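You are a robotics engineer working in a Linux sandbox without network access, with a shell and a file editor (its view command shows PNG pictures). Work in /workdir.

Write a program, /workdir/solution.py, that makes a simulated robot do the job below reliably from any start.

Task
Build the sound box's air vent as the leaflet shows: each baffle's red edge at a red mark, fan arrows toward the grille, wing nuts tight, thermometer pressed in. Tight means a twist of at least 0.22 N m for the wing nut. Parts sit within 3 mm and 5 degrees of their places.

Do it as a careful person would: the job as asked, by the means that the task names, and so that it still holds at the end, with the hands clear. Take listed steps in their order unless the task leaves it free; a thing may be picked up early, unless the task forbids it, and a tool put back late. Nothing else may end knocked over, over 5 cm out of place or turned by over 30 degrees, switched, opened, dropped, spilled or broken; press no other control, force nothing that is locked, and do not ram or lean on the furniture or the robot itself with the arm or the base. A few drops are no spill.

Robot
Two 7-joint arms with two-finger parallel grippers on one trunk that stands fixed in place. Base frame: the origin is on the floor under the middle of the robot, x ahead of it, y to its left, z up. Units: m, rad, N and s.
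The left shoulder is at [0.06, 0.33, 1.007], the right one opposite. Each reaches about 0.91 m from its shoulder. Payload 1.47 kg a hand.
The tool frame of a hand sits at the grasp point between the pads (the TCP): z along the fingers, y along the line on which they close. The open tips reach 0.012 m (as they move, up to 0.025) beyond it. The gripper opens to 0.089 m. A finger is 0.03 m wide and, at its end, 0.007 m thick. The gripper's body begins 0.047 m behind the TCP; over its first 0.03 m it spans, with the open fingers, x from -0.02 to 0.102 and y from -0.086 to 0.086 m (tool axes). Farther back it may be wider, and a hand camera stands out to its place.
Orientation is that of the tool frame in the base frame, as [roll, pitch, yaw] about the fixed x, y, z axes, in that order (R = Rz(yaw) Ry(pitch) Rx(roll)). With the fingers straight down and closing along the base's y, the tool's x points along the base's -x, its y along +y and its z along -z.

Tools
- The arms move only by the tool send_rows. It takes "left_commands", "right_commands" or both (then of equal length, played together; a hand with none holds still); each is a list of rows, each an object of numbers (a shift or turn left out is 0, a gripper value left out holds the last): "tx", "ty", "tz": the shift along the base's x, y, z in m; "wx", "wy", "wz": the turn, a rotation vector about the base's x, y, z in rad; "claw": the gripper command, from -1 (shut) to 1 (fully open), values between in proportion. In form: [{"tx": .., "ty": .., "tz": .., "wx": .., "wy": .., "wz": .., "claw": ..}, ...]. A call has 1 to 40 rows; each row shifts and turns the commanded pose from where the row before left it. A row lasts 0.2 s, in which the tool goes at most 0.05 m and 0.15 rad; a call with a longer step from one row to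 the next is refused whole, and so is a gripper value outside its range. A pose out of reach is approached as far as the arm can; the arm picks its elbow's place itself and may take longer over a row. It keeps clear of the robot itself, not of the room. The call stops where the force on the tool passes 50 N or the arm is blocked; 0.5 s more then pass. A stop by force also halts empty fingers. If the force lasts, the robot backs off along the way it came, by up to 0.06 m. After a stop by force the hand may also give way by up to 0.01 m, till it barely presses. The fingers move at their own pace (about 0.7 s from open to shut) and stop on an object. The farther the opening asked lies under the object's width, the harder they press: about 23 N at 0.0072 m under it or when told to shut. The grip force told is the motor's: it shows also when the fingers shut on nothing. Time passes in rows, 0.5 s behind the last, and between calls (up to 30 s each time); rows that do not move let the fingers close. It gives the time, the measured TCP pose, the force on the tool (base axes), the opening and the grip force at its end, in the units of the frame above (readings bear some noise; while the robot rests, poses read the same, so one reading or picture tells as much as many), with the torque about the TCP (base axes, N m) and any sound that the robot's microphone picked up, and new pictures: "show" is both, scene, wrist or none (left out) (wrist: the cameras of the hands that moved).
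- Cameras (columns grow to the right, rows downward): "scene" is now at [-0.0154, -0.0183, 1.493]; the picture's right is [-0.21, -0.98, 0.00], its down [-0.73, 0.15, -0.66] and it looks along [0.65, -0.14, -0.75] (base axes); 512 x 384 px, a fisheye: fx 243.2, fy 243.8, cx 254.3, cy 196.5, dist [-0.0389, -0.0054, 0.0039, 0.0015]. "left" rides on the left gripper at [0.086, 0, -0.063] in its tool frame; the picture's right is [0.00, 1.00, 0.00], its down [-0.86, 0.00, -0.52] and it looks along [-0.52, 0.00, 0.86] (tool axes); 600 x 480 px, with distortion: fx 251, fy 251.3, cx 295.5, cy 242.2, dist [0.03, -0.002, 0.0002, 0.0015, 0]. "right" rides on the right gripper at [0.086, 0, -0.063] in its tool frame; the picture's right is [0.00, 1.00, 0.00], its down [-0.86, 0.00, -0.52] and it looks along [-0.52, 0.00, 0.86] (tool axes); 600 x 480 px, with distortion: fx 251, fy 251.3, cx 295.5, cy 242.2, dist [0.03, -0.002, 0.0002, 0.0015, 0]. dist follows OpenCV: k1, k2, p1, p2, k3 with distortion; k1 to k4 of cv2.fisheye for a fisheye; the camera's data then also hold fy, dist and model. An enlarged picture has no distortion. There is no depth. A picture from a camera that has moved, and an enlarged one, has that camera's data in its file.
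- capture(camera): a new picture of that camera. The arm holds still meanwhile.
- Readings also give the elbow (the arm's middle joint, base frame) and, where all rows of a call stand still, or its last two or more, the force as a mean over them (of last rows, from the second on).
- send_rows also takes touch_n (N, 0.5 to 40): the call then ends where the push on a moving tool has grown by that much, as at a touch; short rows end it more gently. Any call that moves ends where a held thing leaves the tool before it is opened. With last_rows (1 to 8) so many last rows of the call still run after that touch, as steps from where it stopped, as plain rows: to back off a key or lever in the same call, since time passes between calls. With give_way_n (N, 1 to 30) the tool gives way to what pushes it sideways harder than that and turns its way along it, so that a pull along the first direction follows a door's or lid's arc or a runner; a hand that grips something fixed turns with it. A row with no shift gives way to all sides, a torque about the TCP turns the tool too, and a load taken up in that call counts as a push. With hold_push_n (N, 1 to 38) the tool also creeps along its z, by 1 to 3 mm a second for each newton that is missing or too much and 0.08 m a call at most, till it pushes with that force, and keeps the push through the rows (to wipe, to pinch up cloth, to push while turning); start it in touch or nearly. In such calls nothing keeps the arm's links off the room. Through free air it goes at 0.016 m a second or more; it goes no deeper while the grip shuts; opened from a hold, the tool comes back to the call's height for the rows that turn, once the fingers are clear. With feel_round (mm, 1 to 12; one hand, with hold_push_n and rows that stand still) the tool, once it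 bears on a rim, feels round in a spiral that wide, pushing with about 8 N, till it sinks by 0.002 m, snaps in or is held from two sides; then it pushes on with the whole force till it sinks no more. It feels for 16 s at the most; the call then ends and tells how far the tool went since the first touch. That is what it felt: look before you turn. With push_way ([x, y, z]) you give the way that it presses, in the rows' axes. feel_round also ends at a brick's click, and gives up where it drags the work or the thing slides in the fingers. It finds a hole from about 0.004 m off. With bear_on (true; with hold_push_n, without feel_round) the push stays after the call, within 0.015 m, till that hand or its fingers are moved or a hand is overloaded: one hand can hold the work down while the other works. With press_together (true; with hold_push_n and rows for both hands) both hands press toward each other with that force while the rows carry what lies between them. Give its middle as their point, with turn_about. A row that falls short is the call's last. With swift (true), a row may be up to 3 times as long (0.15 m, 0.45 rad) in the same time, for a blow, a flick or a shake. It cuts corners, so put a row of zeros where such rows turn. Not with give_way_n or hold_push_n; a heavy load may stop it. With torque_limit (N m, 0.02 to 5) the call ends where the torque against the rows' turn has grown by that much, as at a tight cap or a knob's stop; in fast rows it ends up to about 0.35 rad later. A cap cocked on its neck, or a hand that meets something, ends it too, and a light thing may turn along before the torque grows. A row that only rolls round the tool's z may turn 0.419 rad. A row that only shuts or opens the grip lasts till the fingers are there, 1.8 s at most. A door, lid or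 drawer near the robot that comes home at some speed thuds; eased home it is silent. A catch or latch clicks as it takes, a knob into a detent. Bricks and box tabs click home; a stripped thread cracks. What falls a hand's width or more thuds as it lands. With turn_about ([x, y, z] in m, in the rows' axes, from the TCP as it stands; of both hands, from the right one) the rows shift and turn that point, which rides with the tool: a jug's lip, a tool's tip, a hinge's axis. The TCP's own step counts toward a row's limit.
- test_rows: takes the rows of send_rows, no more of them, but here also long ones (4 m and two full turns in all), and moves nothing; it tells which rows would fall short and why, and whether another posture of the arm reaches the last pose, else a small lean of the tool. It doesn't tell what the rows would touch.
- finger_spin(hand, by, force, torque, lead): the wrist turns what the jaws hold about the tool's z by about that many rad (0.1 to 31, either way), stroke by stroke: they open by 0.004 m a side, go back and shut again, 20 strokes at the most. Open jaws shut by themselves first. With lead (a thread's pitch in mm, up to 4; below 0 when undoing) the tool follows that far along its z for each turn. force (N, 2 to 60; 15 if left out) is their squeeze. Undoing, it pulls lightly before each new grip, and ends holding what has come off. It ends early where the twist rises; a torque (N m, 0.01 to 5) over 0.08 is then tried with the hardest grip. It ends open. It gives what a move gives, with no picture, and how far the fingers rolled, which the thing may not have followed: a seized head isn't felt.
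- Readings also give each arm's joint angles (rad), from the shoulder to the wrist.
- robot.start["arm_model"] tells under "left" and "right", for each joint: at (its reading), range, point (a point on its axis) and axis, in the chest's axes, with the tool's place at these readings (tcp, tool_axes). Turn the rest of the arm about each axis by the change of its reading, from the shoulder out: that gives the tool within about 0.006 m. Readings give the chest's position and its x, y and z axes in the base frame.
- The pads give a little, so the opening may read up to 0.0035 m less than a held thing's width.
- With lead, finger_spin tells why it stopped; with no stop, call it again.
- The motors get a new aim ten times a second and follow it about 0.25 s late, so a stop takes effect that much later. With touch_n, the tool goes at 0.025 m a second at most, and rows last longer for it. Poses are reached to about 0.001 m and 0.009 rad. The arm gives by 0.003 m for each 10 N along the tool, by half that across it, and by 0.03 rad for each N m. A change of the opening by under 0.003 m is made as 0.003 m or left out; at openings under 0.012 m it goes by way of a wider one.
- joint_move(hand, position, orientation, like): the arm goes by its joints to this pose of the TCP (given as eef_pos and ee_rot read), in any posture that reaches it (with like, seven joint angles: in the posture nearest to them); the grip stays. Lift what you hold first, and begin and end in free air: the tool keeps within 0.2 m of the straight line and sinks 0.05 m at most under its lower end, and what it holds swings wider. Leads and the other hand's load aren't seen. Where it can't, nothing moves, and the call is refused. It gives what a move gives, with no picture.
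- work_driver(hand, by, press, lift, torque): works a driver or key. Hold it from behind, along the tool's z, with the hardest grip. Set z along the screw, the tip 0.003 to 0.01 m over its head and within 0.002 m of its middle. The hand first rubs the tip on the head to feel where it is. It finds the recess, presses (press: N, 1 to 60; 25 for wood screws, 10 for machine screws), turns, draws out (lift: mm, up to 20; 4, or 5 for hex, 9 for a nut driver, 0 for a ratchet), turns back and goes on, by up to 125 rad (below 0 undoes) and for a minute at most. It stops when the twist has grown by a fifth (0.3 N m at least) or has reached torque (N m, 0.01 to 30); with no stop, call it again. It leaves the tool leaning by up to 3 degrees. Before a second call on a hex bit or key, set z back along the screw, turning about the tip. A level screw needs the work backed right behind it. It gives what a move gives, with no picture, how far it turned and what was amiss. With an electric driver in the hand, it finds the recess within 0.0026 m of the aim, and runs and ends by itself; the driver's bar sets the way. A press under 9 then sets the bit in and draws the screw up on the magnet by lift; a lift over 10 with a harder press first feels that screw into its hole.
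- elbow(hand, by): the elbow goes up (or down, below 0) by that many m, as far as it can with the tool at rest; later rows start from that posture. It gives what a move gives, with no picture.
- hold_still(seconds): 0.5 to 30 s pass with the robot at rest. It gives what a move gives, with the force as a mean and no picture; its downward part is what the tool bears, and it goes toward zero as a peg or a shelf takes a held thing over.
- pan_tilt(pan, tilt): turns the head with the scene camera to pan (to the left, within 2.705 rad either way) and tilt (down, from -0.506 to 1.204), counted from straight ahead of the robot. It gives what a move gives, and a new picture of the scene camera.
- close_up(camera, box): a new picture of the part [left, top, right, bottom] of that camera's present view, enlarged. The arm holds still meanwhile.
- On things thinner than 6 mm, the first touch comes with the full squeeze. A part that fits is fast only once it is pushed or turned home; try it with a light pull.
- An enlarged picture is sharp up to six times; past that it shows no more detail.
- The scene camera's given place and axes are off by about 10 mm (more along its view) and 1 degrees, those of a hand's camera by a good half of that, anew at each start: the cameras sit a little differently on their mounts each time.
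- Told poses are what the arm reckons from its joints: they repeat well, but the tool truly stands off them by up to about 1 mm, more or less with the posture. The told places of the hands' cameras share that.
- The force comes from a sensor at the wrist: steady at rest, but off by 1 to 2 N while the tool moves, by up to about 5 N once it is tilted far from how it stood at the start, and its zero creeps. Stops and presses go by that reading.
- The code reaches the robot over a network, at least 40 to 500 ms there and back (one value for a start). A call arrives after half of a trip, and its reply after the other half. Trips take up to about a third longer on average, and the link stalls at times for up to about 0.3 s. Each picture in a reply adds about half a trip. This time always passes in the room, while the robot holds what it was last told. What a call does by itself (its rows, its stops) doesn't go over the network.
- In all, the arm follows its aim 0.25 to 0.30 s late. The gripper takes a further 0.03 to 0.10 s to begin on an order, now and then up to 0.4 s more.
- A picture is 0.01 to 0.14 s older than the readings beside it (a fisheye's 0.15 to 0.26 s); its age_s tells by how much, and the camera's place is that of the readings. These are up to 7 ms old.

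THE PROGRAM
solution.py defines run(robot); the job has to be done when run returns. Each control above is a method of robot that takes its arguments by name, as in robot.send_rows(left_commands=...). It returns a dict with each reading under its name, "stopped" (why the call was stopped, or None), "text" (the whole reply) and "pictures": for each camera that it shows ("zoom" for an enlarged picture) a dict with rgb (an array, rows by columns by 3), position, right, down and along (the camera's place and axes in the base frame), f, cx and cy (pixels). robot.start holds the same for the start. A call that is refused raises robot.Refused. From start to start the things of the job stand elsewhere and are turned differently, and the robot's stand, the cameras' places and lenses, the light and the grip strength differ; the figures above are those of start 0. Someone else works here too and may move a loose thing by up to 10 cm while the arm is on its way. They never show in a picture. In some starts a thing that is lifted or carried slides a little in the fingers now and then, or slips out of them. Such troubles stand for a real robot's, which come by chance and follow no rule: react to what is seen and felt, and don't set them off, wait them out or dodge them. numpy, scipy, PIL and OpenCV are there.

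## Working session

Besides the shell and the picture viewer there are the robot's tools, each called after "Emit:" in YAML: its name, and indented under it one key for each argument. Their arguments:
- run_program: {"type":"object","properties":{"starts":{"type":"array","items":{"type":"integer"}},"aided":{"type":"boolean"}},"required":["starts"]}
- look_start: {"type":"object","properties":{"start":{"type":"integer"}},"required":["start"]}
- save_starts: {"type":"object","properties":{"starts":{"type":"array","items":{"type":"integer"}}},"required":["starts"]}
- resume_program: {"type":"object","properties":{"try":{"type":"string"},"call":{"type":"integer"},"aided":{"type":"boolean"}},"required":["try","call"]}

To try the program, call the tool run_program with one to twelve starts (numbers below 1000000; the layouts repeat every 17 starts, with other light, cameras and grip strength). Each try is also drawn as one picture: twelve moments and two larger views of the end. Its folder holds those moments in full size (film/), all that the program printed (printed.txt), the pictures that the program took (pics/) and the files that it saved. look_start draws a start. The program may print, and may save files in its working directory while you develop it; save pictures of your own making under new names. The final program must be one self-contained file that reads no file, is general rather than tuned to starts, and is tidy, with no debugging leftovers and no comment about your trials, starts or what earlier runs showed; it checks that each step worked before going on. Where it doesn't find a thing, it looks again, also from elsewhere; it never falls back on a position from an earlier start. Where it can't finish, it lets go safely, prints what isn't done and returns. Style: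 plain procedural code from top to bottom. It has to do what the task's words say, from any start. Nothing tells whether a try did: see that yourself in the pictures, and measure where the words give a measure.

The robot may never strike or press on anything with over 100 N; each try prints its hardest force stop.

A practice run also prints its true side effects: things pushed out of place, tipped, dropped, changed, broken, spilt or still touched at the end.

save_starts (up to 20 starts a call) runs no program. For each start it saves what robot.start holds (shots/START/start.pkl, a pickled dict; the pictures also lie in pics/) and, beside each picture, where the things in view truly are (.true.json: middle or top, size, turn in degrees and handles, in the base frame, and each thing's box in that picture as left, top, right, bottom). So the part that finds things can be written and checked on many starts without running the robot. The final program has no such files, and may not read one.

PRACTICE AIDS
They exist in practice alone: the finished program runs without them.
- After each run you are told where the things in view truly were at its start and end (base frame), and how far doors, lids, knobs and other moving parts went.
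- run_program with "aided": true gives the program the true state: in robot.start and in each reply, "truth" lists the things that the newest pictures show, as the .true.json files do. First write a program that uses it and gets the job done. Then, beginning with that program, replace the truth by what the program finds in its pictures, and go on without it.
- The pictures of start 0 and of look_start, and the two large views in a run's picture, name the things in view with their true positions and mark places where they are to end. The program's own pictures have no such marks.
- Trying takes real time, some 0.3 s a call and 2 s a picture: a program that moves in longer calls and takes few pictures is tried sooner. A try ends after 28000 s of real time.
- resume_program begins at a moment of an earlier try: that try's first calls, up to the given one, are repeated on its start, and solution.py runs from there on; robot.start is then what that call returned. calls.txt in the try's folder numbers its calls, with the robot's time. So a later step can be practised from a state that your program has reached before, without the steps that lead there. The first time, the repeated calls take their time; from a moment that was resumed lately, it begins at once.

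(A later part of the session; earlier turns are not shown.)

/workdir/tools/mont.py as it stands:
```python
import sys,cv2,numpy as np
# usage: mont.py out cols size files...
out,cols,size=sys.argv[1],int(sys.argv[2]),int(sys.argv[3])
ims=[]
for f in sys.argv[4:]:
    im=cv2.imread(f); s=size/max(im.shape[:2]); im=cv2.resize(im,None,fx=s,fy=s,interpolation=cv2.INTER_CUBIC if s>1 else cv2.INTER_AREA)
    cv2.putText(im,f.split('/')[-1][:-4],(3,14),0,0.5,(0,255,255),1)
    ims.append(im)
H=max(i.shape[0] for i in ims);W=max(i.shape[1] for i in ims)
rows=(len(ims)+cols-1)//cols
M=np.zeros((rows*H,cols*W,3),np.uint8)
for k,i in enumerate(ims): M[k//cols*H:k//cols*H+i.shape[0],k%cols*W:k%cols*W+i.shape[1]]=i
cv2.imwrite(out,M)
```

View /workdir/pics/m.png

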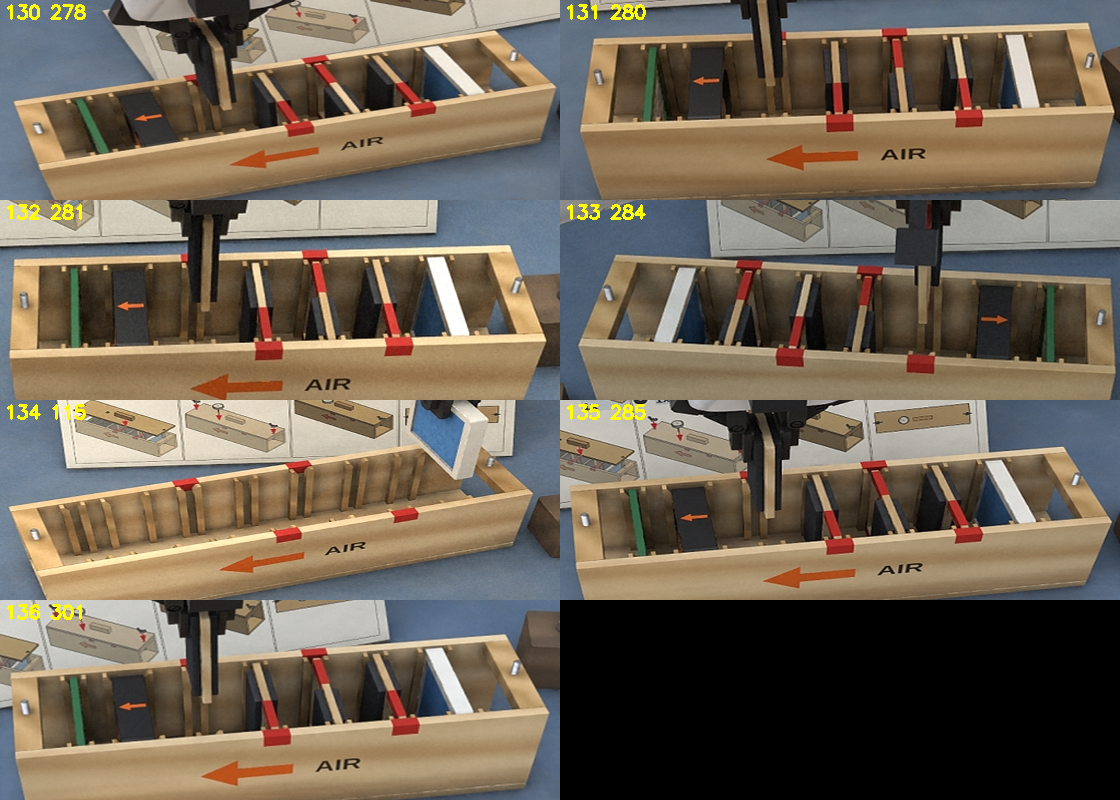

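```bash
cd /workdir && ls runs/047_start136/film; ls runs/047_start136/pics/*.png | wc -l; python3 - <<'EOF'
import json,glob
for s in (136,131):
    print(s)
    for j in sorted(glob.glob(f'runs/047_start{s}/pics/*.json')):
        c=json.load(open(j))
        print(j.split('/')[-1][:-5],[round(v,2) for v in c['position']],end=' | ')
    print()
EOF
grep -v "send_rows\|hold_still" runs/047_start131/calls.txt | awk '$2>690' | tr '\n' ';'
```

```text
00_0s.png
01_49s.png
02_86s.png
03_137s.png
04_197s.png
05_277s.png
06_387s.png
07_541s.png
08_743s.png
09_868s.png
10_1019s.png
11_1166s.png
101
136
000_left [0.27, 0.15, 1.16] | 000_right [0.33, -0.21, 1.12] | 000_scene [-0.03, -0.0, 1.47] | 007_scene [-0.01, -0.01, 1.49] | 008_zoom [-0.01, -0.01, 1.49] | 009_zoom [-0.01, -0.01, 1.49] | 010_zoom [-0.01, -0.01, 1.49] | 011_zoom [-0.01, -0.01, 1.49] | 012_zoom [-0.01, -0.01, 1.49] | 013_zoom [-0.01, -0.01, 1.49] | 018_zoom [0.6, 0.01, 1.08] | 022_zoom [0.6, 0.01, 1.08] | 026_zoom [0.69, -0.04, 1.1] | 030_zoom [0.56, 0.04, 1.05] | 039_zoom [0.64, -0.24, 1.1] | 043_zoom [0.58, -0.25, 1.08] | 047_zoom [0.69, -0.23, 1.1] | 051_zoom [0.54, -0.26, 1.05] | 060_scene [-0.01, -0.01, 1.49] | 061_zoom [-0.01, -0.01, 1.49] | 062_zoom [-0.01, -0.01, 1.49] | 063_zoom [-0.01, -0.01, 1.49] | 064_zoom [-0.01, -0.01, 1.49] | 065_zoom [-0.01, -0.01, 1.49] | 066_zoom [-0.01, -0.01, 1.49] | 073_zoom [0.78, -0.35, 1.01] | 077_zoom [0.78, -0.46, 1.04] | 081_zoom [0.73, -0.6, 0.99] | 088_zoom [0.78, -0.35, 1.01] | 091_zoom [0.78, -0.46, 1.04] | 095_zoom [0.73, -0.6, 0.99] | 103_zoom [0.65, -0.04, 0.95] | 111_zoom [-0.01, -0.01, 1.49] | 119_zoom [0.66, -0.41, 0.95] | 131_zoom [0.77, -0.26, 1.03] | 132_zoom [0.77, -0.26, 1.03] | 133_zoom [0.26, 0.69, 1.09] | 134_zoom [-0.01, -0.01, 1.49] | 140_zoom [0.77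, -0.26, 0.94] | 148_zoom [0.53, -0.68, 0.96] | 159_zoom [0.74, -0.02, 1.04] | 160_zoom [0.74, -0.02, 1.04] | 161_zoom [0.26, 0.69, 1.09] | 162_zoom [-0.01, -0.01, 1.49] | 168_zoom [0.73, -0.02, 0.94] | 177_zoom [0.61, -0.47, 0.96] | 187_zoom [0.72, 0.02, 1.04] | 188_zoom [0.72, 0.02, 1.04] | 189_zoom [0.26, 0.69, 1.09] | 190_zoom [-0.01, -0.01, 1.49] | 196_zoom [0.71, 0.02, 0.94] | 205_zoom [0.46, 0.19, 0.95] | 215_zoom [0.77, -0.22, 1.03] | 216_zoom [0.77, -0.22, 1.03] | 217_zoom [0.26, 0.69, 1.09] | 218_zoom [-0.01, -0.01, 1.49] | 224_zoom [0.77, -0.22, 0.93] | 233_zoom [0.66, 0.14, 0.89] | 244_zoom [0.58, -0.13, 0.98] | 245_zoom [0.58, -0.13, 0.98] | 246_zoom [0.26, -0.69, 1.09] | 247_zoom [-0.01, -0.01, 1.49] | 253_zoom [0.56, -0.12, 0.88] | 262_zoom [0.6, 0.29, 0.97] | 270_zoom [0.7, -0.17, 1.05] | 271_zoom [0.7, -0.17, 1.05] | 272_zoom [0.26, -0.69, 1.09] | 273_zoom [-0.01, -0.01, 1.49] | 279_zoom [0.68, -0.17, 0.96] | 287_zoom [0.6, 0.23, 0.96] | 298_zoom [0.72, -0.07, 1.04] | 299_zoom [0.72, -0.07, 1.04] | 300_zoom [0.26, -0.69, 1.09] | 301_zoom [-0.01, -0.01, 1.49] | 306_zoom [0.7, -0.07, 0.95] | 317_zoom [0.54, -0.08, 0.91] | 325_zoom [-0.01, -0.01, 1.49] | 326_zoom [0.68, -0.06, 1.01] | 327_zoom [0.26, 0.69, 1.09] | 328_zoom [-0.01, -0.01, 1.49] | 334_zoom [0.68, -0.07, 0.99] | 341_zoom [0.84, -0.46, 0.97] | 365_zoom [0.52, -0.06, 0.88] | 375_zoom [0.73, 0.03, 1.0] | 378_zoom [0.61, -0.01, 0.97] | 380_zoom [0.7, 0.14, 0.97] | 394_zoom [0.75, 0.02, 1.01] | 457_zoom [0.71, -0.02, 0.99] | 466_zoom [0.85, -0.41, 0.97] | 487_zoom [0.52, 0.06, 0.88] | 498_zoom [0.68, -0.25, 1.0] | 501_zoom [0.68, -0.43, 0.97] | 503_zoom [0.7, -0.26, 0.97] | 516_zoom [0.68, -0.23, 1.01] | 578_zoom [0.73, -0.24, 0.98] | 586_zoom [0.68, -0.58, 0.91] | 596_zoom [0.56, -0.05, 0.98] | 597_zoom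 [0.56, -0.05, 0.98] | 598_zoom [0.26, 0.69, 1.09] | 599_zoom [-0.01, -0.01, 1.49] | 614_zoom [0.66, -0.14, 0.95] | 
131
000_left [0.27, 0.17, 1.17] | 000_right [0.29, -0.12, 1.16] | 000_scene [-0.02, 0.01, 1.49] | 007_scene [-0.01, -0.01, 1.49] | 008_zoom [-0.01, -0.01, 1.49] | 009_zoom [-0.01, -0.01, 1.49] | 010_zoom [-0.01, -0.01, 1.49] | 011_zoom [-0.01, -0.01, 1.49] | 012_zoom [-0.01, -0.01, 1.49] | 013_zoom [-0.01, -0.01, 1.49] | 018_zoom [0.55, 0.09, 1.08] | 022_zoom [0.55, 0.08, 1.08] | 026_zoom [0.65, 0.04, 1.1] | 029_zoom [0.51, 0.11, 1.05] | 038_zoom [0.58, -0.16, 1.1] | 042_zoom [0.52, -0.18, 1.08] | 046_zoom [0.63, -0.15, 1.1] | 049_zoom [0.48, -0.19, 1.05] | 058_scene [-0.01, -0.01, 1.49] | 059_zoom [-0.01, -0.01, 1.49] | 060_zoom [-0.01, -0.01, 1.49] | 061_zoom [-0.01, -0.01, 1.49] | 062_zoom [-0.01, -0.01, 1.49] | 063_zoom [-0.01, -0.01, 1.49] | 064_zoom [-0.01, -0.01, 1.49] | 071_zoom [0.68, -0.27, 1.02] | 075_zoom [0.7, -0.37, 1.04] | 078_zoom [0.66, -0.52, 0.99] | 085_zoom [0.68, -0.27, 1.02] | 089_zoom [0.7, -0.37, 1.04] | 092_zoom [0.66, -0.52, 0.99] | 099_zoom [0.63, -0.32, 0.95] | 111_zoom [0.71, -0.19, 1.03] | 112_zoom [0.71, -0.19, 1.03] | 113_zoom [0.26, 0.69, 1.09] | 114_zoom [-0.01, -0.01, 1.49] | 120_zoom [0.71, -0.2, 0.94] | 127_zoom [0.45, -0.41, 0.96] | 138_zoom [0.7, 0.05, 1.04] | 139_zoom [0.7, 0.05, 1.04] | 140_zoom [0.26, 0.69, 1.09] | 141_zoom [-0.01, -0.01, 1.49] | 147_zoom [0.69, 0.05, 0.95] | 157_zoom [0.58, -0.39, 0.96] | 166_zoom [0.68, 0.09, 1.04] | 168_zoom [0.68, 0.09, 1.04] | 169_zoom [0.26, 0.69, 1.09] | 170_zoom [-0.01, -0.01, 1.49] | 176_zoom [0.67, 0.09, 0.95] | 185_zoom [0.68, 0.32, 0.91] | 195_zoom [0.54, -0.14, 0.99] | 196_zoom [0.54, -0.14, 0.99] | 197_zoom [0.26, -0.69, 1.09] | 198_zoom [-0.01, -0.01, 1.49] | 204_zoom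 [0.52, -0.14, 0.89] | 213_zoom [0.67, 0.27, 0.92] | 222_zoom [0.54, -0.05, 1.0] | 224_zoom [0.54, -0.05, 1.0] | 225_zoom [0.26, -0.69, 1.09] | 226_zoom [-0.01, -0.01, 1.49] | 231_zoom [0.54, -0.05, 0.9] | 240_zoom [0.59, 0.22, 0.96] | 251_zoom [0.67, -0.1, 1.04] | 252_zoom [0.67, -0.1, 1.04] | 253_zoom [0.26, -0.69, 1.09] | 254_zoom [-0.01, -0.01, 1.49] | 259_zoom [0.66, -0.1, 0.95] | 268_zoom [0.63, 0.37, 0.95] | 277_zoom [0.7, -0.0, 1.03] | 278_zoom [0.7, -0.0, 1.03] | 279_zoom [0.26, -0.69, 1.09] | 280_zoom [-0.01, -0.01, 1.49] | 286_zoom [0.69, -0.0, 0.93] | 297_zoom [0.48, -0.11, 0.89] | 306_zoom [-0.01, -0.01, 1.49] | 307_zoom [0.62, -0.14, 0.99] | 308_zoom [0.26, 0.69, 1.09] | 309_zoom [-0.01, -0.01, 1.49] | 314_zoom [0.63, -0.14, 0.98] | 322_zoom [0.72, -0.29, 0.94] | 346_zoom [0.46, -0.11, 0.88] | 355_zoom [0.63, 0.02, 1.0] | 359_zoom [0.6, 0.03, 0.97] | 361_zoom [0.67, 0.19, 0.97] | 374_zoom [0.65, 0.04, 1.01] | 436_zoom [0.6, 0.05, 0.98] | 445_zoom [0.58, -0.4, 0.94] | 453_zoom [0.57, -0.14, 1.0] | 456_zoom [0.63, -0.3, 0.97] | 458_zoom [0.61, -0.13, 0.97] | 541_zoom [0.66, -0.32, 1.01] | 605_zoom [0.61, -0.33, 0.99] | 611_scene [-0.01, -0.01, 1.49] | 612_zoom [-0.01, -0.01, 1.49] | 613_zoom [-0.01, -0.01, 1.49] | 614_zoom [-0.01, -0.01, 1.49] | 615_zoom [-0.01, -0.01, 1.49] | 616_zoom [-0.01, -0.01, 1.49] | 617_zoom [-0.01, -0.01, 1.49] | 623_zoom [0.58, -0.1, 0.99] | 626_zoom [0.63, -0.24, 1.04] | 629_zoom [0.63, -0.4, 0.99] | 635_zoom [0.63, -0.16, 1.0] | 645_zoom [0.64, -0.16, 0.98] | 652_zoom [0.7, -0.39, 0.91] | 662_zoom [0.53, 0.05, 0.91] | 677_zoom [0.52, -0.12, 0.85] | 688_zoom [0.53, -0.14, 0.82] | 699_zoom [0.61, 0.04, 1.07] | 700_zoom [0.61, 0.04, 1.07] | 701_zoom [0.26, 0.69, 1.09] | 702_zoom [-0.01, -0.01, 1.49] | 721_zoom [0.67, -0.05, 0.96] |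 
396 713.5 s close_up;397 718.0 s joint_move;398 720.2 s joint_move;402 728.4 s joint_move;404 729.5 s close_up;410 745.1 s joint_move;412 746.2 s close_up;415 750.2 s close_up;417 752.7 s close_up;492 885.8 s joint_move;495 892.2 s joint_move;497 893.3 s close_up;558 997.9 s close_up;559 1002.1 s joint_move;562 1005.6 s joint_move;564 1007.7 s pan_tilt;565 1007.8 s close_up;566 1008.1 s close_up;567 1008.3 s close_up;568 1008.5 s close_up;569 1008.8 s close_up;570 1009.0 s close_up;571 1028.0 s joint_move;573 1030.7 s joint_move;574 1033.1 s joint_move;576 1034.2 s close_up;577 1037.0 s joint_move;579 1038.1 s close_up;580 1040.1 s joint_move;582 1041.2 s close_up;583 1048.8 s joint_move;586 1054.0 s joint_move;588 1055.1 s close_up;597 1067.3 s close_up;598 1074.7 s joint_move;601 1079.3 s joint_move;602 1081.0 s joint_move;604 1082.1 s close_up;610 1097.8 s joint_move;611 1101.1 s joint_move;612 1102.3 s joint_move;614 1103.4 s close_up;619 1117.4 s joint_move;620 1119.1 s joint_move;624 1125.4 s joint_move;625 1128.0 s joint_move;626 1129.7 s joint_move;628 1130.8 s close_up;629 1136.5 s joint_move;630 1138.5 s joint_move;631 1141.0 s joint_move;635 1146.4 s joint_move;636 1147.9 s joint_move;637 1148.8 s joint_move;639 1150.0 s close_up;645 1161.4 s joint_move;646 1163.2 s joint_move;647 1165.2 s joint_move;648 1166.1 s joint_move;650 1167.2 s close_up;651 1167.7 s close_up;652 1167.8 s close_up;653 1168.0 s close_up;658 1180.0 s joint_move;659 1181.9 s joint_move;660 1183.8 s joint_move;664 1189.3 s joint_move;665 1191.7 s joint_move;671 1205.7 s close_up;672 1206.8 s joint_move;674 1210.3 s joint_move;675 1212.1 s joint_move;
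```

```bash
cd /workdir && python3 - <<'EOF'
import json,glob
print([j.split('/')[-1][:3] for j in sorted(glob.glob('runs/047_start134/pics/*_zoom.json')) if json.load(open(j))['position'][2]>1.4])
EOF
L=$(python3 - <<'EOF'
import json,glob
a=[j[:-5]+'.png' for j in sorted(glob.glob('runs/047_start134/pics/*_zoom.json')) if json.load(open(j))['position'][2]>1.4 and 215<int(j.split('/')[-1][:3])<295]
print(' '.join(a[-2:]))
EOF
)
P=runs/047_start131/pics; Q=runs/047_start136/pics
python3 tools/mont.py pics/m2.png 4 400 $L $Q/103_zoom.png $Q/111_zoom.png $P/445_zoom.png $P/458_zoom.png $P/541_zoom.png $P/605_zoom.png $P/635_zoom.png $P/645_zoom.png $P/436_zoom.png $P/721_zoom.png; awk '$1>=415 && $1<=497' runs/047_start131/calls.txt | tr '\n' ';'; echo; awk '$1>=540 && $1<=598' runs/047_start131/calls.txt | tr '\n' ';'
```

```text
['008', '009', '010', '011', '012', '013', '061', '062', '063', '064', '065', '066', '115', '142', '169', '197', '225', '252', '279', '306', '309', '539']
415 750.2 s close_up;416 752.6 s send_rows;417 752.7 s close_up;418 753.9 s send_rows;419 756.6 s send_rows;420 758.8 s send_rows;421 760.2 s send_rows;422 761.4 s send_rows;423 762.4 s send_rows;424 764.5 s send_rows;425 766.8 s send_rows;426 767.8 s send_rows;427 770.0 s send_rows;428 772.4 s send_rows;429 773.4 s send_rows;430 775.7 s send_rows;431 778.1 s send_rows;432 779.1 s send_rows;433 781.2 s send_rows;434 783.6 s send_rows;435 784.6 s send_rows;436 786.8 s send_rows;437 789.2 s send_rows;438 790.2 s send_rows;439 792.3 s send_rows;440 794.7 s send_rows;441 795.7 s send_rows;442 797.8 s send_rows;443 800.2 s send_rows;444 801.2 s send_rows;445 803.5 s send_rows;446 805.8 s send_rows;447 806.8 s send_rows;448 809.0 s send_rows;449 811.4 s send_rows;450 812.4 s send_rows;451 814.3 s send_rows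;452 816.7 s send_rows;453 817.7 s send_rows;454 819.7 s send_rows;455 822.1 s send_rows;456 823.1 s send_rows;457 825.2 s send_rows;458 827.6 s send_rows;459 828.6 s send_rows;460 830.9 s send_rows;461 833.3 s send_rows;462 834.4 s send_rows;463 836.5 s send_rows;464 839.0 s send_rows;465 839.9 s send_rows;466 841.9 s send_rows;467 844.2 s send_rows;468 845.2 s send_rows;469 847.1 s send_rows;470 849.5 s send_rows;471 850.5 s send_rows;472 852.7 s send_rows;473 855.1 s send_rows;474 856.1 s send_rows;475 858.3 s send_rows;476 860.8 s send_rows;477 861.8 s send_rows;478 864.0 s send_rows;479 866.4 s send_rows;480 867.4 s send_rows;481 869.2 s send_rows;482 871.6 s send_rows;483 872.6 s send_rows;484 874.7 s send_rows;485 877.1 s send_rows;486 878.1 s send_rows;487 880.0 s send_rows;488 881.0 s send_rows;489 882.2 s send_rows;490 883.2 s send_rows;491 885.0 s send_rows;492 885.8 s joint_move;493 886.9 s hold_still;494 887.9 s send_rows;495 892.2 s joint_move;496 893.2 s hold_still;497 893.3 s close_up;
540 971.4 s send_rows;541 974.2 s send_rows;542 975.4 s send_rows;543 977.8 s send_rows;544 979.0 s send_rows;545 981.4 s send_rows;546 982.8 s send_rows;547 984.1 s send_rows;548 985.5 s send_rows;549 986.9 s send_rows;550 988.3 s send_rows;551 989.7 s send_rows;552 991.1 s send_rows;553 992.5 s send_rows;554 993.9 s send_rows;555 995.3 s send_rows;556 996.2 s send_rows;557 997.8 s send_rows;558 997.9 s close_up;559 1002.1 s joint_move;560 1003.1 s hold_still;561 1004.7 s send_rows;562 1005.6 s joint_move;563 1006.6 s hold_still;564 1007.7 s pan_tilt;565 1007.8 s close_up;566 1008.1 s close_up;567 1008.3 s close_up;568 1008.5 s close_up;569 1008.8 s close_up;570 1009.0 s close_up;571 1028.0 s joint_move;572 1029.0 s hold_still;573 1030.7 s joint_move;574 1033.1 s joint_move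;575 1034.1 s hold_still;576 1034.2 s close_up;577 1037.0 s joint_move;578 1038.0 s hold_still;579 1038.1 s close_up;580 1040.1 s joint_move;581 1041.1 s hold_still;582 1041.2 s close_up;583 1048.8 s joint_move;584 1049.8 s hold_still;585 1051.2 s send_rows;586 1054.0 s joint_move;587 1055.0 s hold_still;588 1055.1 s close_up;589 1057.0 s send_rows;590 1060.2 s send_rows;591 1061.5 s send_rows;592 1062.3 s send_rows;593 1063.2 s send_rows;594 1064.6 s send_rows;595 1065.5 s send_rows;596 1067.3 s send_rows;597 1067.3 s close_up;598 1074.7 s joint_move;
```

View /workdir/pics/m2.png

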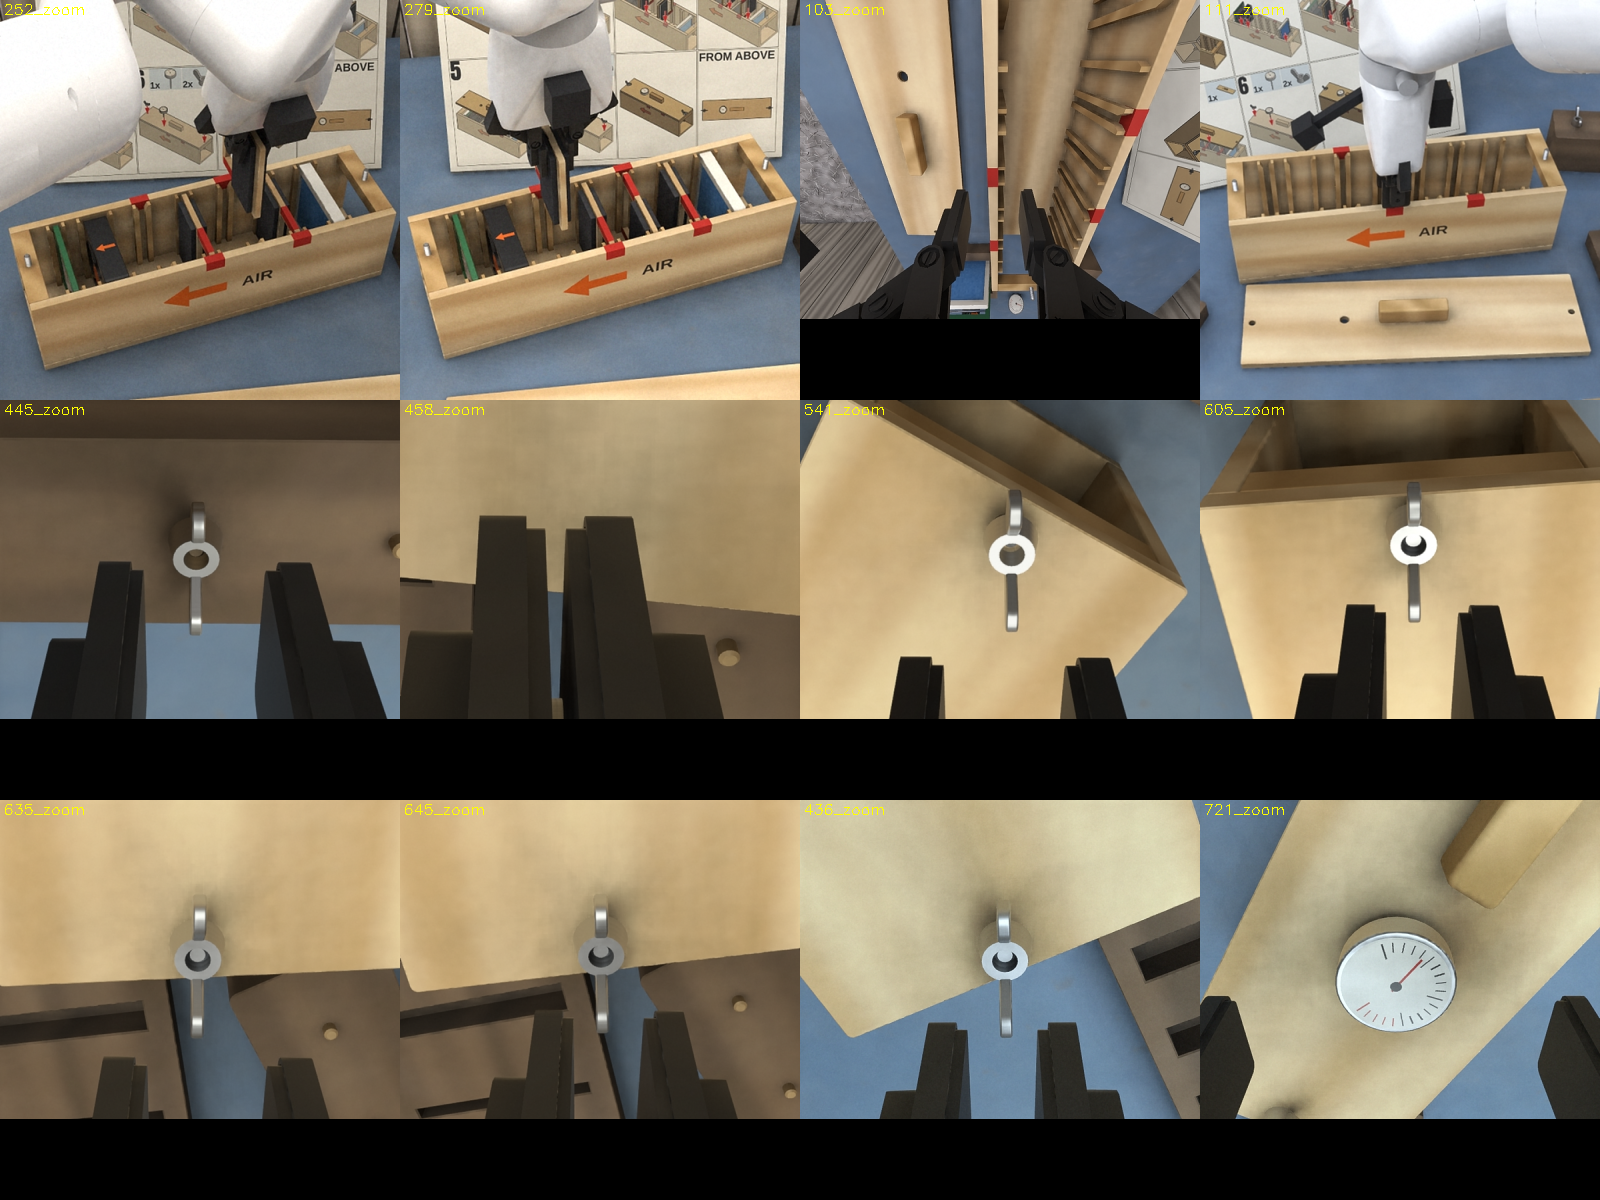

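```bash
cd /workdir && P=runs/047_start131/pics; Q=runs/047_start136/pics
python3 tools/mont.py pics/m2.png 4 400 $P/355_zoom.png $P/359_zoom.png $P/361_zoom.png $P/374_zoom.png $P/453_zoom.png $P/456_zoom.png $P/458_zoom.png $P/541_zoom.png $Q/498_zoom.png $Q/501_zoom.png $Q/503_zoom.png $Q/516_zoom.png; sed -n 1374,1470p solution.py; sed -n 1580,1730p solution.py; sed -n 1835,1860p solution.py
```

```text
def symmetries(name):
    """The turns after which a thing is as before."""
    flips = turn("y", [0.0, 180.0])
    return {"baffle": flips, "grille": flips, "filter": turn("x", np.arange(0, 360, 90)),
            "fan": turn("x", np.arange(0, 360, 90))}.get(kind(name), flips[:1])


def grasps_of(name):
    """The ways to hold a thing: tool poses in its frame, the width held, the jaws' room around it, and a drawback."""
    sides = pointing_down(np.array([90.0, -90.0]))
    if kind(name) in PLATES:
        (thick, half), (rims, height, distance, leeway, width, slant) = PLATES[kind(name)], LEDGES[kind(name)]
        places = ((-15, 0.0),) if kind(name) == "baffle" else ((0, 0.0), (-18, 0.4), (18, 0.4))
        tilts = combine(turn("x", np.arange(-60, 61, 5)), sides, shift(z=-6 * MM))
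        by_edge = [(turn("x", rim) @ shift(0, y * MM, (half - depth) * MM) @ tilts, thick * MM, 16 * MM, aside + shallow + bool(rim))
                   for rim in np.union1d(rims, 0) for y, aside in places for depth, shallow in ((13, 0.0), (2, 0.4))]
        ledges = combine(turn("z", [0.0, 180.0]), shift(height * MM, np.unique([-leeway, 0, leeway]) * MM, distance * MM),
                         turn("y", slant), sides)
        by_face = [(turn("x", rim) @ ledges @ turn("y", lean) @ shift(15 * MM * np.sign(lean), 0, -fingertip(width * MM)),
                    width * MM, 14 * MM, SHALLOW + bool(rim) + 1.5 * bool(lean)) for rim in rims for lean in range(-45, 46, 15)]
        return by_edge + by_face
    if name == "duct" and "lid" in BUILT:
        return [(BUILT["lid"] @ grasps, *sizes) for grasps, *sizes in grasps_of("lid")]
    if name == "duct":
        return [(combine(shift(8 * MM, y * MM, 95 * MM), turn("z", 90.0), turn("x", np.arange(-20, 21, 10)), sides,
                         shift(z=-6 * MM)), 15 * MM, 20 * MM, 0.0) for y in (49.5, -49.5)]
    if name == "nut holder":
        return [(combine(shift(np.array([-0.065, 0.065]), 0, 0.048), turn("z", 90.0), turn("x", np.arange(-40, 41, 10)), sides,
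                         shift(z=-12 * MM)), 60 * MM, 16 * MM, 0.0)]
    if name == "lid":
        tilts = np.arange(-30, 31, 5)
        low = shift(z=(11.5 + 15 * np.abs(np.sin(np.radians(tilts)))) * MM) @ turn("x", tilts)
        return [(combine(turn("z", 90.0), low, sides, shift(z=-25 * MM)), 18 * MM, 22 * MM, 0.0)]
    if kind(name) == "wing nut":
        tilts = np.arange(0, 31, 10)
        corner = shift(0, (9.5 + 6 * np.tan(np.radians(tilts))) * MM, 4 * MM) @ turn("x", tilts)
        by_wing = combine(turn("z", [90.0, -90.0]), corner, shift(y=15 * MM), sides, shift(z=-fingertip(3 * MM)))
        by_tips = combine(shift(z=15 * MM), turn("z", [0.0, 180.0]), turn("x", -111.0), shift(y=-7 * MM),
                          sides, shift(z=-2.5 * MM - fingertip(52 * MM)))
        astride = combine(shift(z=13 * MM), turn("x", np.arange(-35, 36, 10)), sides, shift(z=3 * MM - fingertip(38 * MM)))
        return [(by_wing, 3 * MM, 17 * MM, 0.0), (shift(z=3 * MM) @ by_wing, 3 * MM, 17 * MM, 0.3),
                (astride, 38 * MM, 12 * MM, 1.5), (by_tips, 38 * MM, 12 * MM, SHALLOW)]
    rolls = turn("z", np.arange(0, 360, 10))
    across = combine(rolls, turn("x", np.arange(0, 141, 10)), sides, shift(z=-16 * MM))
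    faces = combine(rolls, turn("x", -90.0), turn("z", 90.0), sides, shift(z=-36 * MM))
    stem = combine(shift(z=-34 * MM), rolls, turn("x", np.arange(60, 131, 10)), sides, shift(z=-20 * MM))
    return [(across, 42 * MM, 12 * MM, 0.0), (faces, 12 * MM, 14 * MM, 0.5), (stem, 3.5 * MM, 14 * MM, 1.0)]


def waypoints(at, back, lift):
    return [at, at @ shift(z=-back), shift(z=lift) @ at]


def grasp_cost(hand, name, T, grasps, width, back, lift):
    """How awkward each grasp is with the thing at T; endless where the hand does not reach or has no room."""
    at = T @ grasps
    stretch = np.max([stretch_needed(hand, poses) for poses in waypoints(at, back, lift)], 0)
    cost = (2.0 * (1 + at[:, 2, 2]) + 3.0 * (at[:, 2, 2] > -0.3) + 0.5 * np.maximum(-at[:, 2, 0], 0)
            + 12.0 * np.maximum(stretch - 0.58, 0) + np.where((stretch < STRETCH - 0.008) & (at[:, 2, 2] < 0.05), 0, np.inf))
    fine = np.isfinite(cost)
    if fine.any():
        points, radii = hand_balls(width)
        body = radii > 0.01
        radii = radii + 4 * MM * body
        gap = np.min([clearance(carry(poses, points), radii, [name]) for poses in waypoints(at[fine], back, lift)], 0)
        gap = np.minimum(gap, gap_to(name, T, carry(at[fine], points[body]), radii[body] - 4 * MM))
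        cost[fine] += np.where(gap > 1.5 * MM, 60.0 * np.maximum(6 * MM - gap, 0), np.inf)
    return cost


def failures_at(poses):
    """How often grasps like these have ended in trouble."""
    return sum(np.maximum(1 - np.abs(carry(poses - T, 0.05 * np.eye(3))).max((1, 2)) / 0.05, 0) for T in FAILED)


def pick_cost(name, at):
    """What speaks against picking a thing up with tool poses: no view of it on the way in, or an earlier failure."""
    sight = np.linspace([0.086, 0, -0.063 - APPROACH], [0.02, 0, -0.01], 14)
    return 0.7 * failures_at(at) + np.where(clearance(carry(at, sight), 5 * MM, [name]) > 0, 0, np.inf)


def grasp_options(name, place, base, seats, lift, ways=None):
    """The ways to take a thing from a place to one of the seats on a base, the likeliest first."""
    options = []
    for hand, T, (grasps, width, room, drawback) in itertools.product(HANDS, place @ symmetries(name), ways or grasps_of(name)):
        first = (drawback + (apart(T, place) > MM) + pick_cost(name, T @ grasps)
                 + grasp_cost(hand, name, T, grasps, width + room, APPROACH, LIFT))
        fine = np.isfinite(first) & ((grasps[:, 2, 2] < -0.999) | (name not in NUTS or not base))
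        grasps, first = grasps[fine], first[fine]
        for seat in seats if len(grasps) else ():
            cost = first + grasp_cost(hand, name, pose_of(base) @ seat, grasps, width + 10 * MM, RETREAT, lift)
            options += [{"cost": c, "name": name, "from": T, "hand": hand, "grasp": grasp, "width": width, "room": room,
                         "shallow": drawback >= SHALLOW, "base": base, "seat": seat, "lift": lift}
                        for c, grasp in zip(cost, grasps) if np.isfinite(c)]
    return sorted(options, key=lambda plan: plan["cost"])


# ---------------------------------------------------------------- picking up and putting down

def go_near(hand, poses, higher=0.0):
    """Takes the hand through free air to the first of some poses, in a posture that suits the others too."""
    found = posture_for(hand, poses, joints(hand))
    if not found:
        raise Trouble("the %s hand does not reach" % hand)
    travel(hand, drawn_back(hand, found[0], higher))


def holds(hand, width):
    return -4.5 * MM < opening(hand) - width < 2.5 * MM and opening(hand) > 1.5 * MM


def close_on(plan):
    """Goes the last stretch to a grasp and shuts the fingers."""
    name, hand, at = plan["name"], plan["hand"], plan["from"] @ plan["grasp"]
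    if glide(hand, at @ shift(z=-0.045), touch_n=6):
        glide(hand, at @ shift(z=5 * MM * plan["shallow"]), 0.004, touch_n=4)
    if (inverse(tool(hand)) @ at)[2, 3] > 3.5 * MM:
        glide(hand, at @ shift(z=-APPROACH))
        raise Trouble("the fingers met something on their way to the %s" % kind(name))
    send(hand, [{"claw": -1.0}, STILL])
    if plan.get("anyhow"):
        plan["width"] = opening(hand)
    if not holds(hand, plan["width"]):
        jaws(hand, plan["width"] + plan["room"])
        glide(hand, at @ shift(z=-APPROACH))
        raise Trouble("the fingers did not close on the %s" % kind(name))
    off = (inverse(tool(hand)) @ at)[:3, 3]
    HELD[hand], NOW["plan"] = (name, shift(off[0], 0, off[2]) @ inverse(plan["grasp"])), plan


def take_hold(plan):
    """Looks at a thing from close by and grips it. Tells whether it stood as the plan has it."""
    name, hand, grasp = plan["name"], plan["hand"], plan["grasp"]
    PLACE[name], NOW["plan"] = plan["from"], plan
    at, before, lifted = waypoints(PLACE[name] @ grasp, APPROACH, LIFT)
    park(OTHER[hand])
    draw_clear(hand)
    jaws(hand, plan["width"] + plan["room"])
    go_near(hand, [before, at, lifted])
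    if not follow(name, close_view(hand, around(name, 0.015))):
        raise Trouble("the %s is not where it was" % kind(name))
    if apart(at, PLACE[name] @ grasp) > 0.012:
        return False
    if not plan["base"] and not plan.get("taker"):
        plan["seat"] = nudge(plan["seat"], between(plan["from"], PLACE[name]) * [1, 1, 0, 0, 0, 1])
    plan["from"] = PLACE[name]
    close_on(plan)
    return True


def check_hold(plan):
    if not holds(plan["hand"], plan["width"]):
        raise Trouble("the %s slipped out of the fingers" % kind(plan["name"]))


def let_go(plan):
    hand = plan["hand"]
    HELD.pop(hand)
    jaws(hand, plan["width"] + 10 * MM)
    glide(hand, AIM[hand] @ shift(z=-RETREAT), 0.01)


def hand_pose(plan, height=0.0):
    """The tool's pose with which the held thing is at a height above its seat."""
    return shift(z=height) @ pose_of(plan["base"]) @ plan["seat"] @ inverse(HELD[plan["hand"]][1])


def bring(plan):
    """Lifts the held thing and takes it above its seat, with height to spare in case it has slid in the fingers."""
    hand = plan["hand"]
    free = glide(hand, shift(z=LIFT) @ AIM[hand], 0.005, touch_n=12)
    check_hold(plan)
    if not free:
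        raise Trouble("the %s does not come free" % kind(plan["name"]))
    at, behind_it, above = waypoints(hand_pose(plan), RETREAT, plan["lift"])
    go_near(hand, [above, at, behind_it], 0.025)
    check_hold(plan)


def sight_duct(plan):
    """Checks where the duct stands under the held thing. If it has been moved, finds it and goes there."""
    for _ in range(3):
        if plan["name"] == "lid":
            there = anchor(close_view("scene", around("duct", 0.03)), "duct")
        else:
            there = follow("duct", close_view(plan["hand"], square(hand_pose(plan)[:3, 3], 0.3)))
        if there:
            return
        survey()
        bring(plan)
    raise Trouble("the duct is not where it was")


def sight_load(plan):
    """Measures how the held thing sits in the fingers, unless they hide it."""
    name, hand = plan["name"], plan["hand"]
    if name in NUTS:
        return
    views = [close_view(hand, around(name, 0.025))]
    for camera in (OTHER[hand], "scene") if plan["base"] else ():
        view = close_view(camera, np.r_[around(name, 0.03), around("duct", 0.0)])
        if anchor(view, "duct"):
            views.append(view)
    sag = 5.0 if plan["shallow"] else 0.6
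    T, merit = match(name, PLACE[name], views, play((3, 0.4, 3), (sag, 3, 0.6), tool(hand)))
    if merit < 0.75:
        slid, more = match(name, shift(z=-6 * MM) @ T, views, play((8, 0.4, 10), (sag, 8, 0.6), tool(hand)), 12)
        T = slid if more > 1.1 * merit else T
    HELD[hand] = name, inverse(tool(hand)) @ T


def lower(plan):
    """Lowers the held thing till it bears. Gives the height above its seat at which it does."""
    hand = plan["hand"]
    if glide(hand, hand_pose(plan, plan["lift"] - 2 * MM), 0.004, touch_n=5):
        glide(hand, hand_pose(plan, -3 * MM), 0.003, touch_n=5)
    check_hold(plan)
    return tool(hand)[2, 3] - hand_pose(plan)[2, 3]


def put_down(plan, within=14 * MM):
    """Sets the held thing into its seat. Where it bears too high, tries again, then a little to each side."""
    for x, y in ((0, 0), (0, 0), (0, 2.5), (0, -2.5), (2, 0), (-2, 0), (0, 5), (0, -5)):
        if plan["base"]:
            sight_duct(plan)
        sight_load(plan)
        if lower(dict(plan, seat=plan["seat"] @ shift(x * MM, y * MM))) < within:
            return let_go(plan)
        glide(plan["hand"], hand_pose(plan, plan["lift"] + 0.01), 0.01)
    raise Trouble("the %s does not go down into its place" % kind(plan["name"]))


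def hand_over(plan):
    """Has the other hand take the held thing. Gives the plan by which that hand holds it."""
    taker = plan["taker"]
    glide(plan["hand"], hand_pose(plan))
    sight_load(plan)
    taker["from"] = PLACE[plan["name"]] @ inverse(plan["seat"]) @ taker["from"]
    at, before, lifted = waypoints(taker["from"] @ taker["grasp"], APPROACH, LIFT)
    jaws(taker["hand"], taker["width"] + taker["room"])
    go_near(taker["hand"], [before, at, lifted])
    close_on(taker)
    let_go(plan)
    park(plan["hand"])
    return taker


def empty_hands():
def fetch(names, seats, lift):
    """Brings one of the things above a seat in the duct, a fallen one first. Gives the plan by which it is held."""
    loose = [name for name in names if name not in BUILT]
    for _ in range(6):
        fallen = [name for name in loose if len(loose) > 1 and abs(PLACE[name][2, 2]) < 0.98]
        plan = choose_route(fallen, seats, lift) or choose_route([name for name in loose if name not in fallen], seats, lift)
        if not plan:
            name = (fallen or loose)[0]
            beyond = middle_of(name)[0] > middle_of("duct")[0] and name not in riders_on("duct")
            if not (make_room("nut holder", middle_of(name)) or (beyond and make_room("duct", middle_of(name)))):
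                drag_out(name)
            look_for(name)
        elif take_hold(plan):
            bring(plan)
            if plan.get("taker"):
                plan = hand_over(plan)
                bring(plan)
            if plan["base"]:
                return plan
            put_down(plan)
            PLACE[plan["name"]] = settled(plan["name"], plan["seat"])
            if plan["shallow"]:
                look_for(plan["name"])
    raise Trouble("the %s could not be taken the right way" % kind(names[0]))
```

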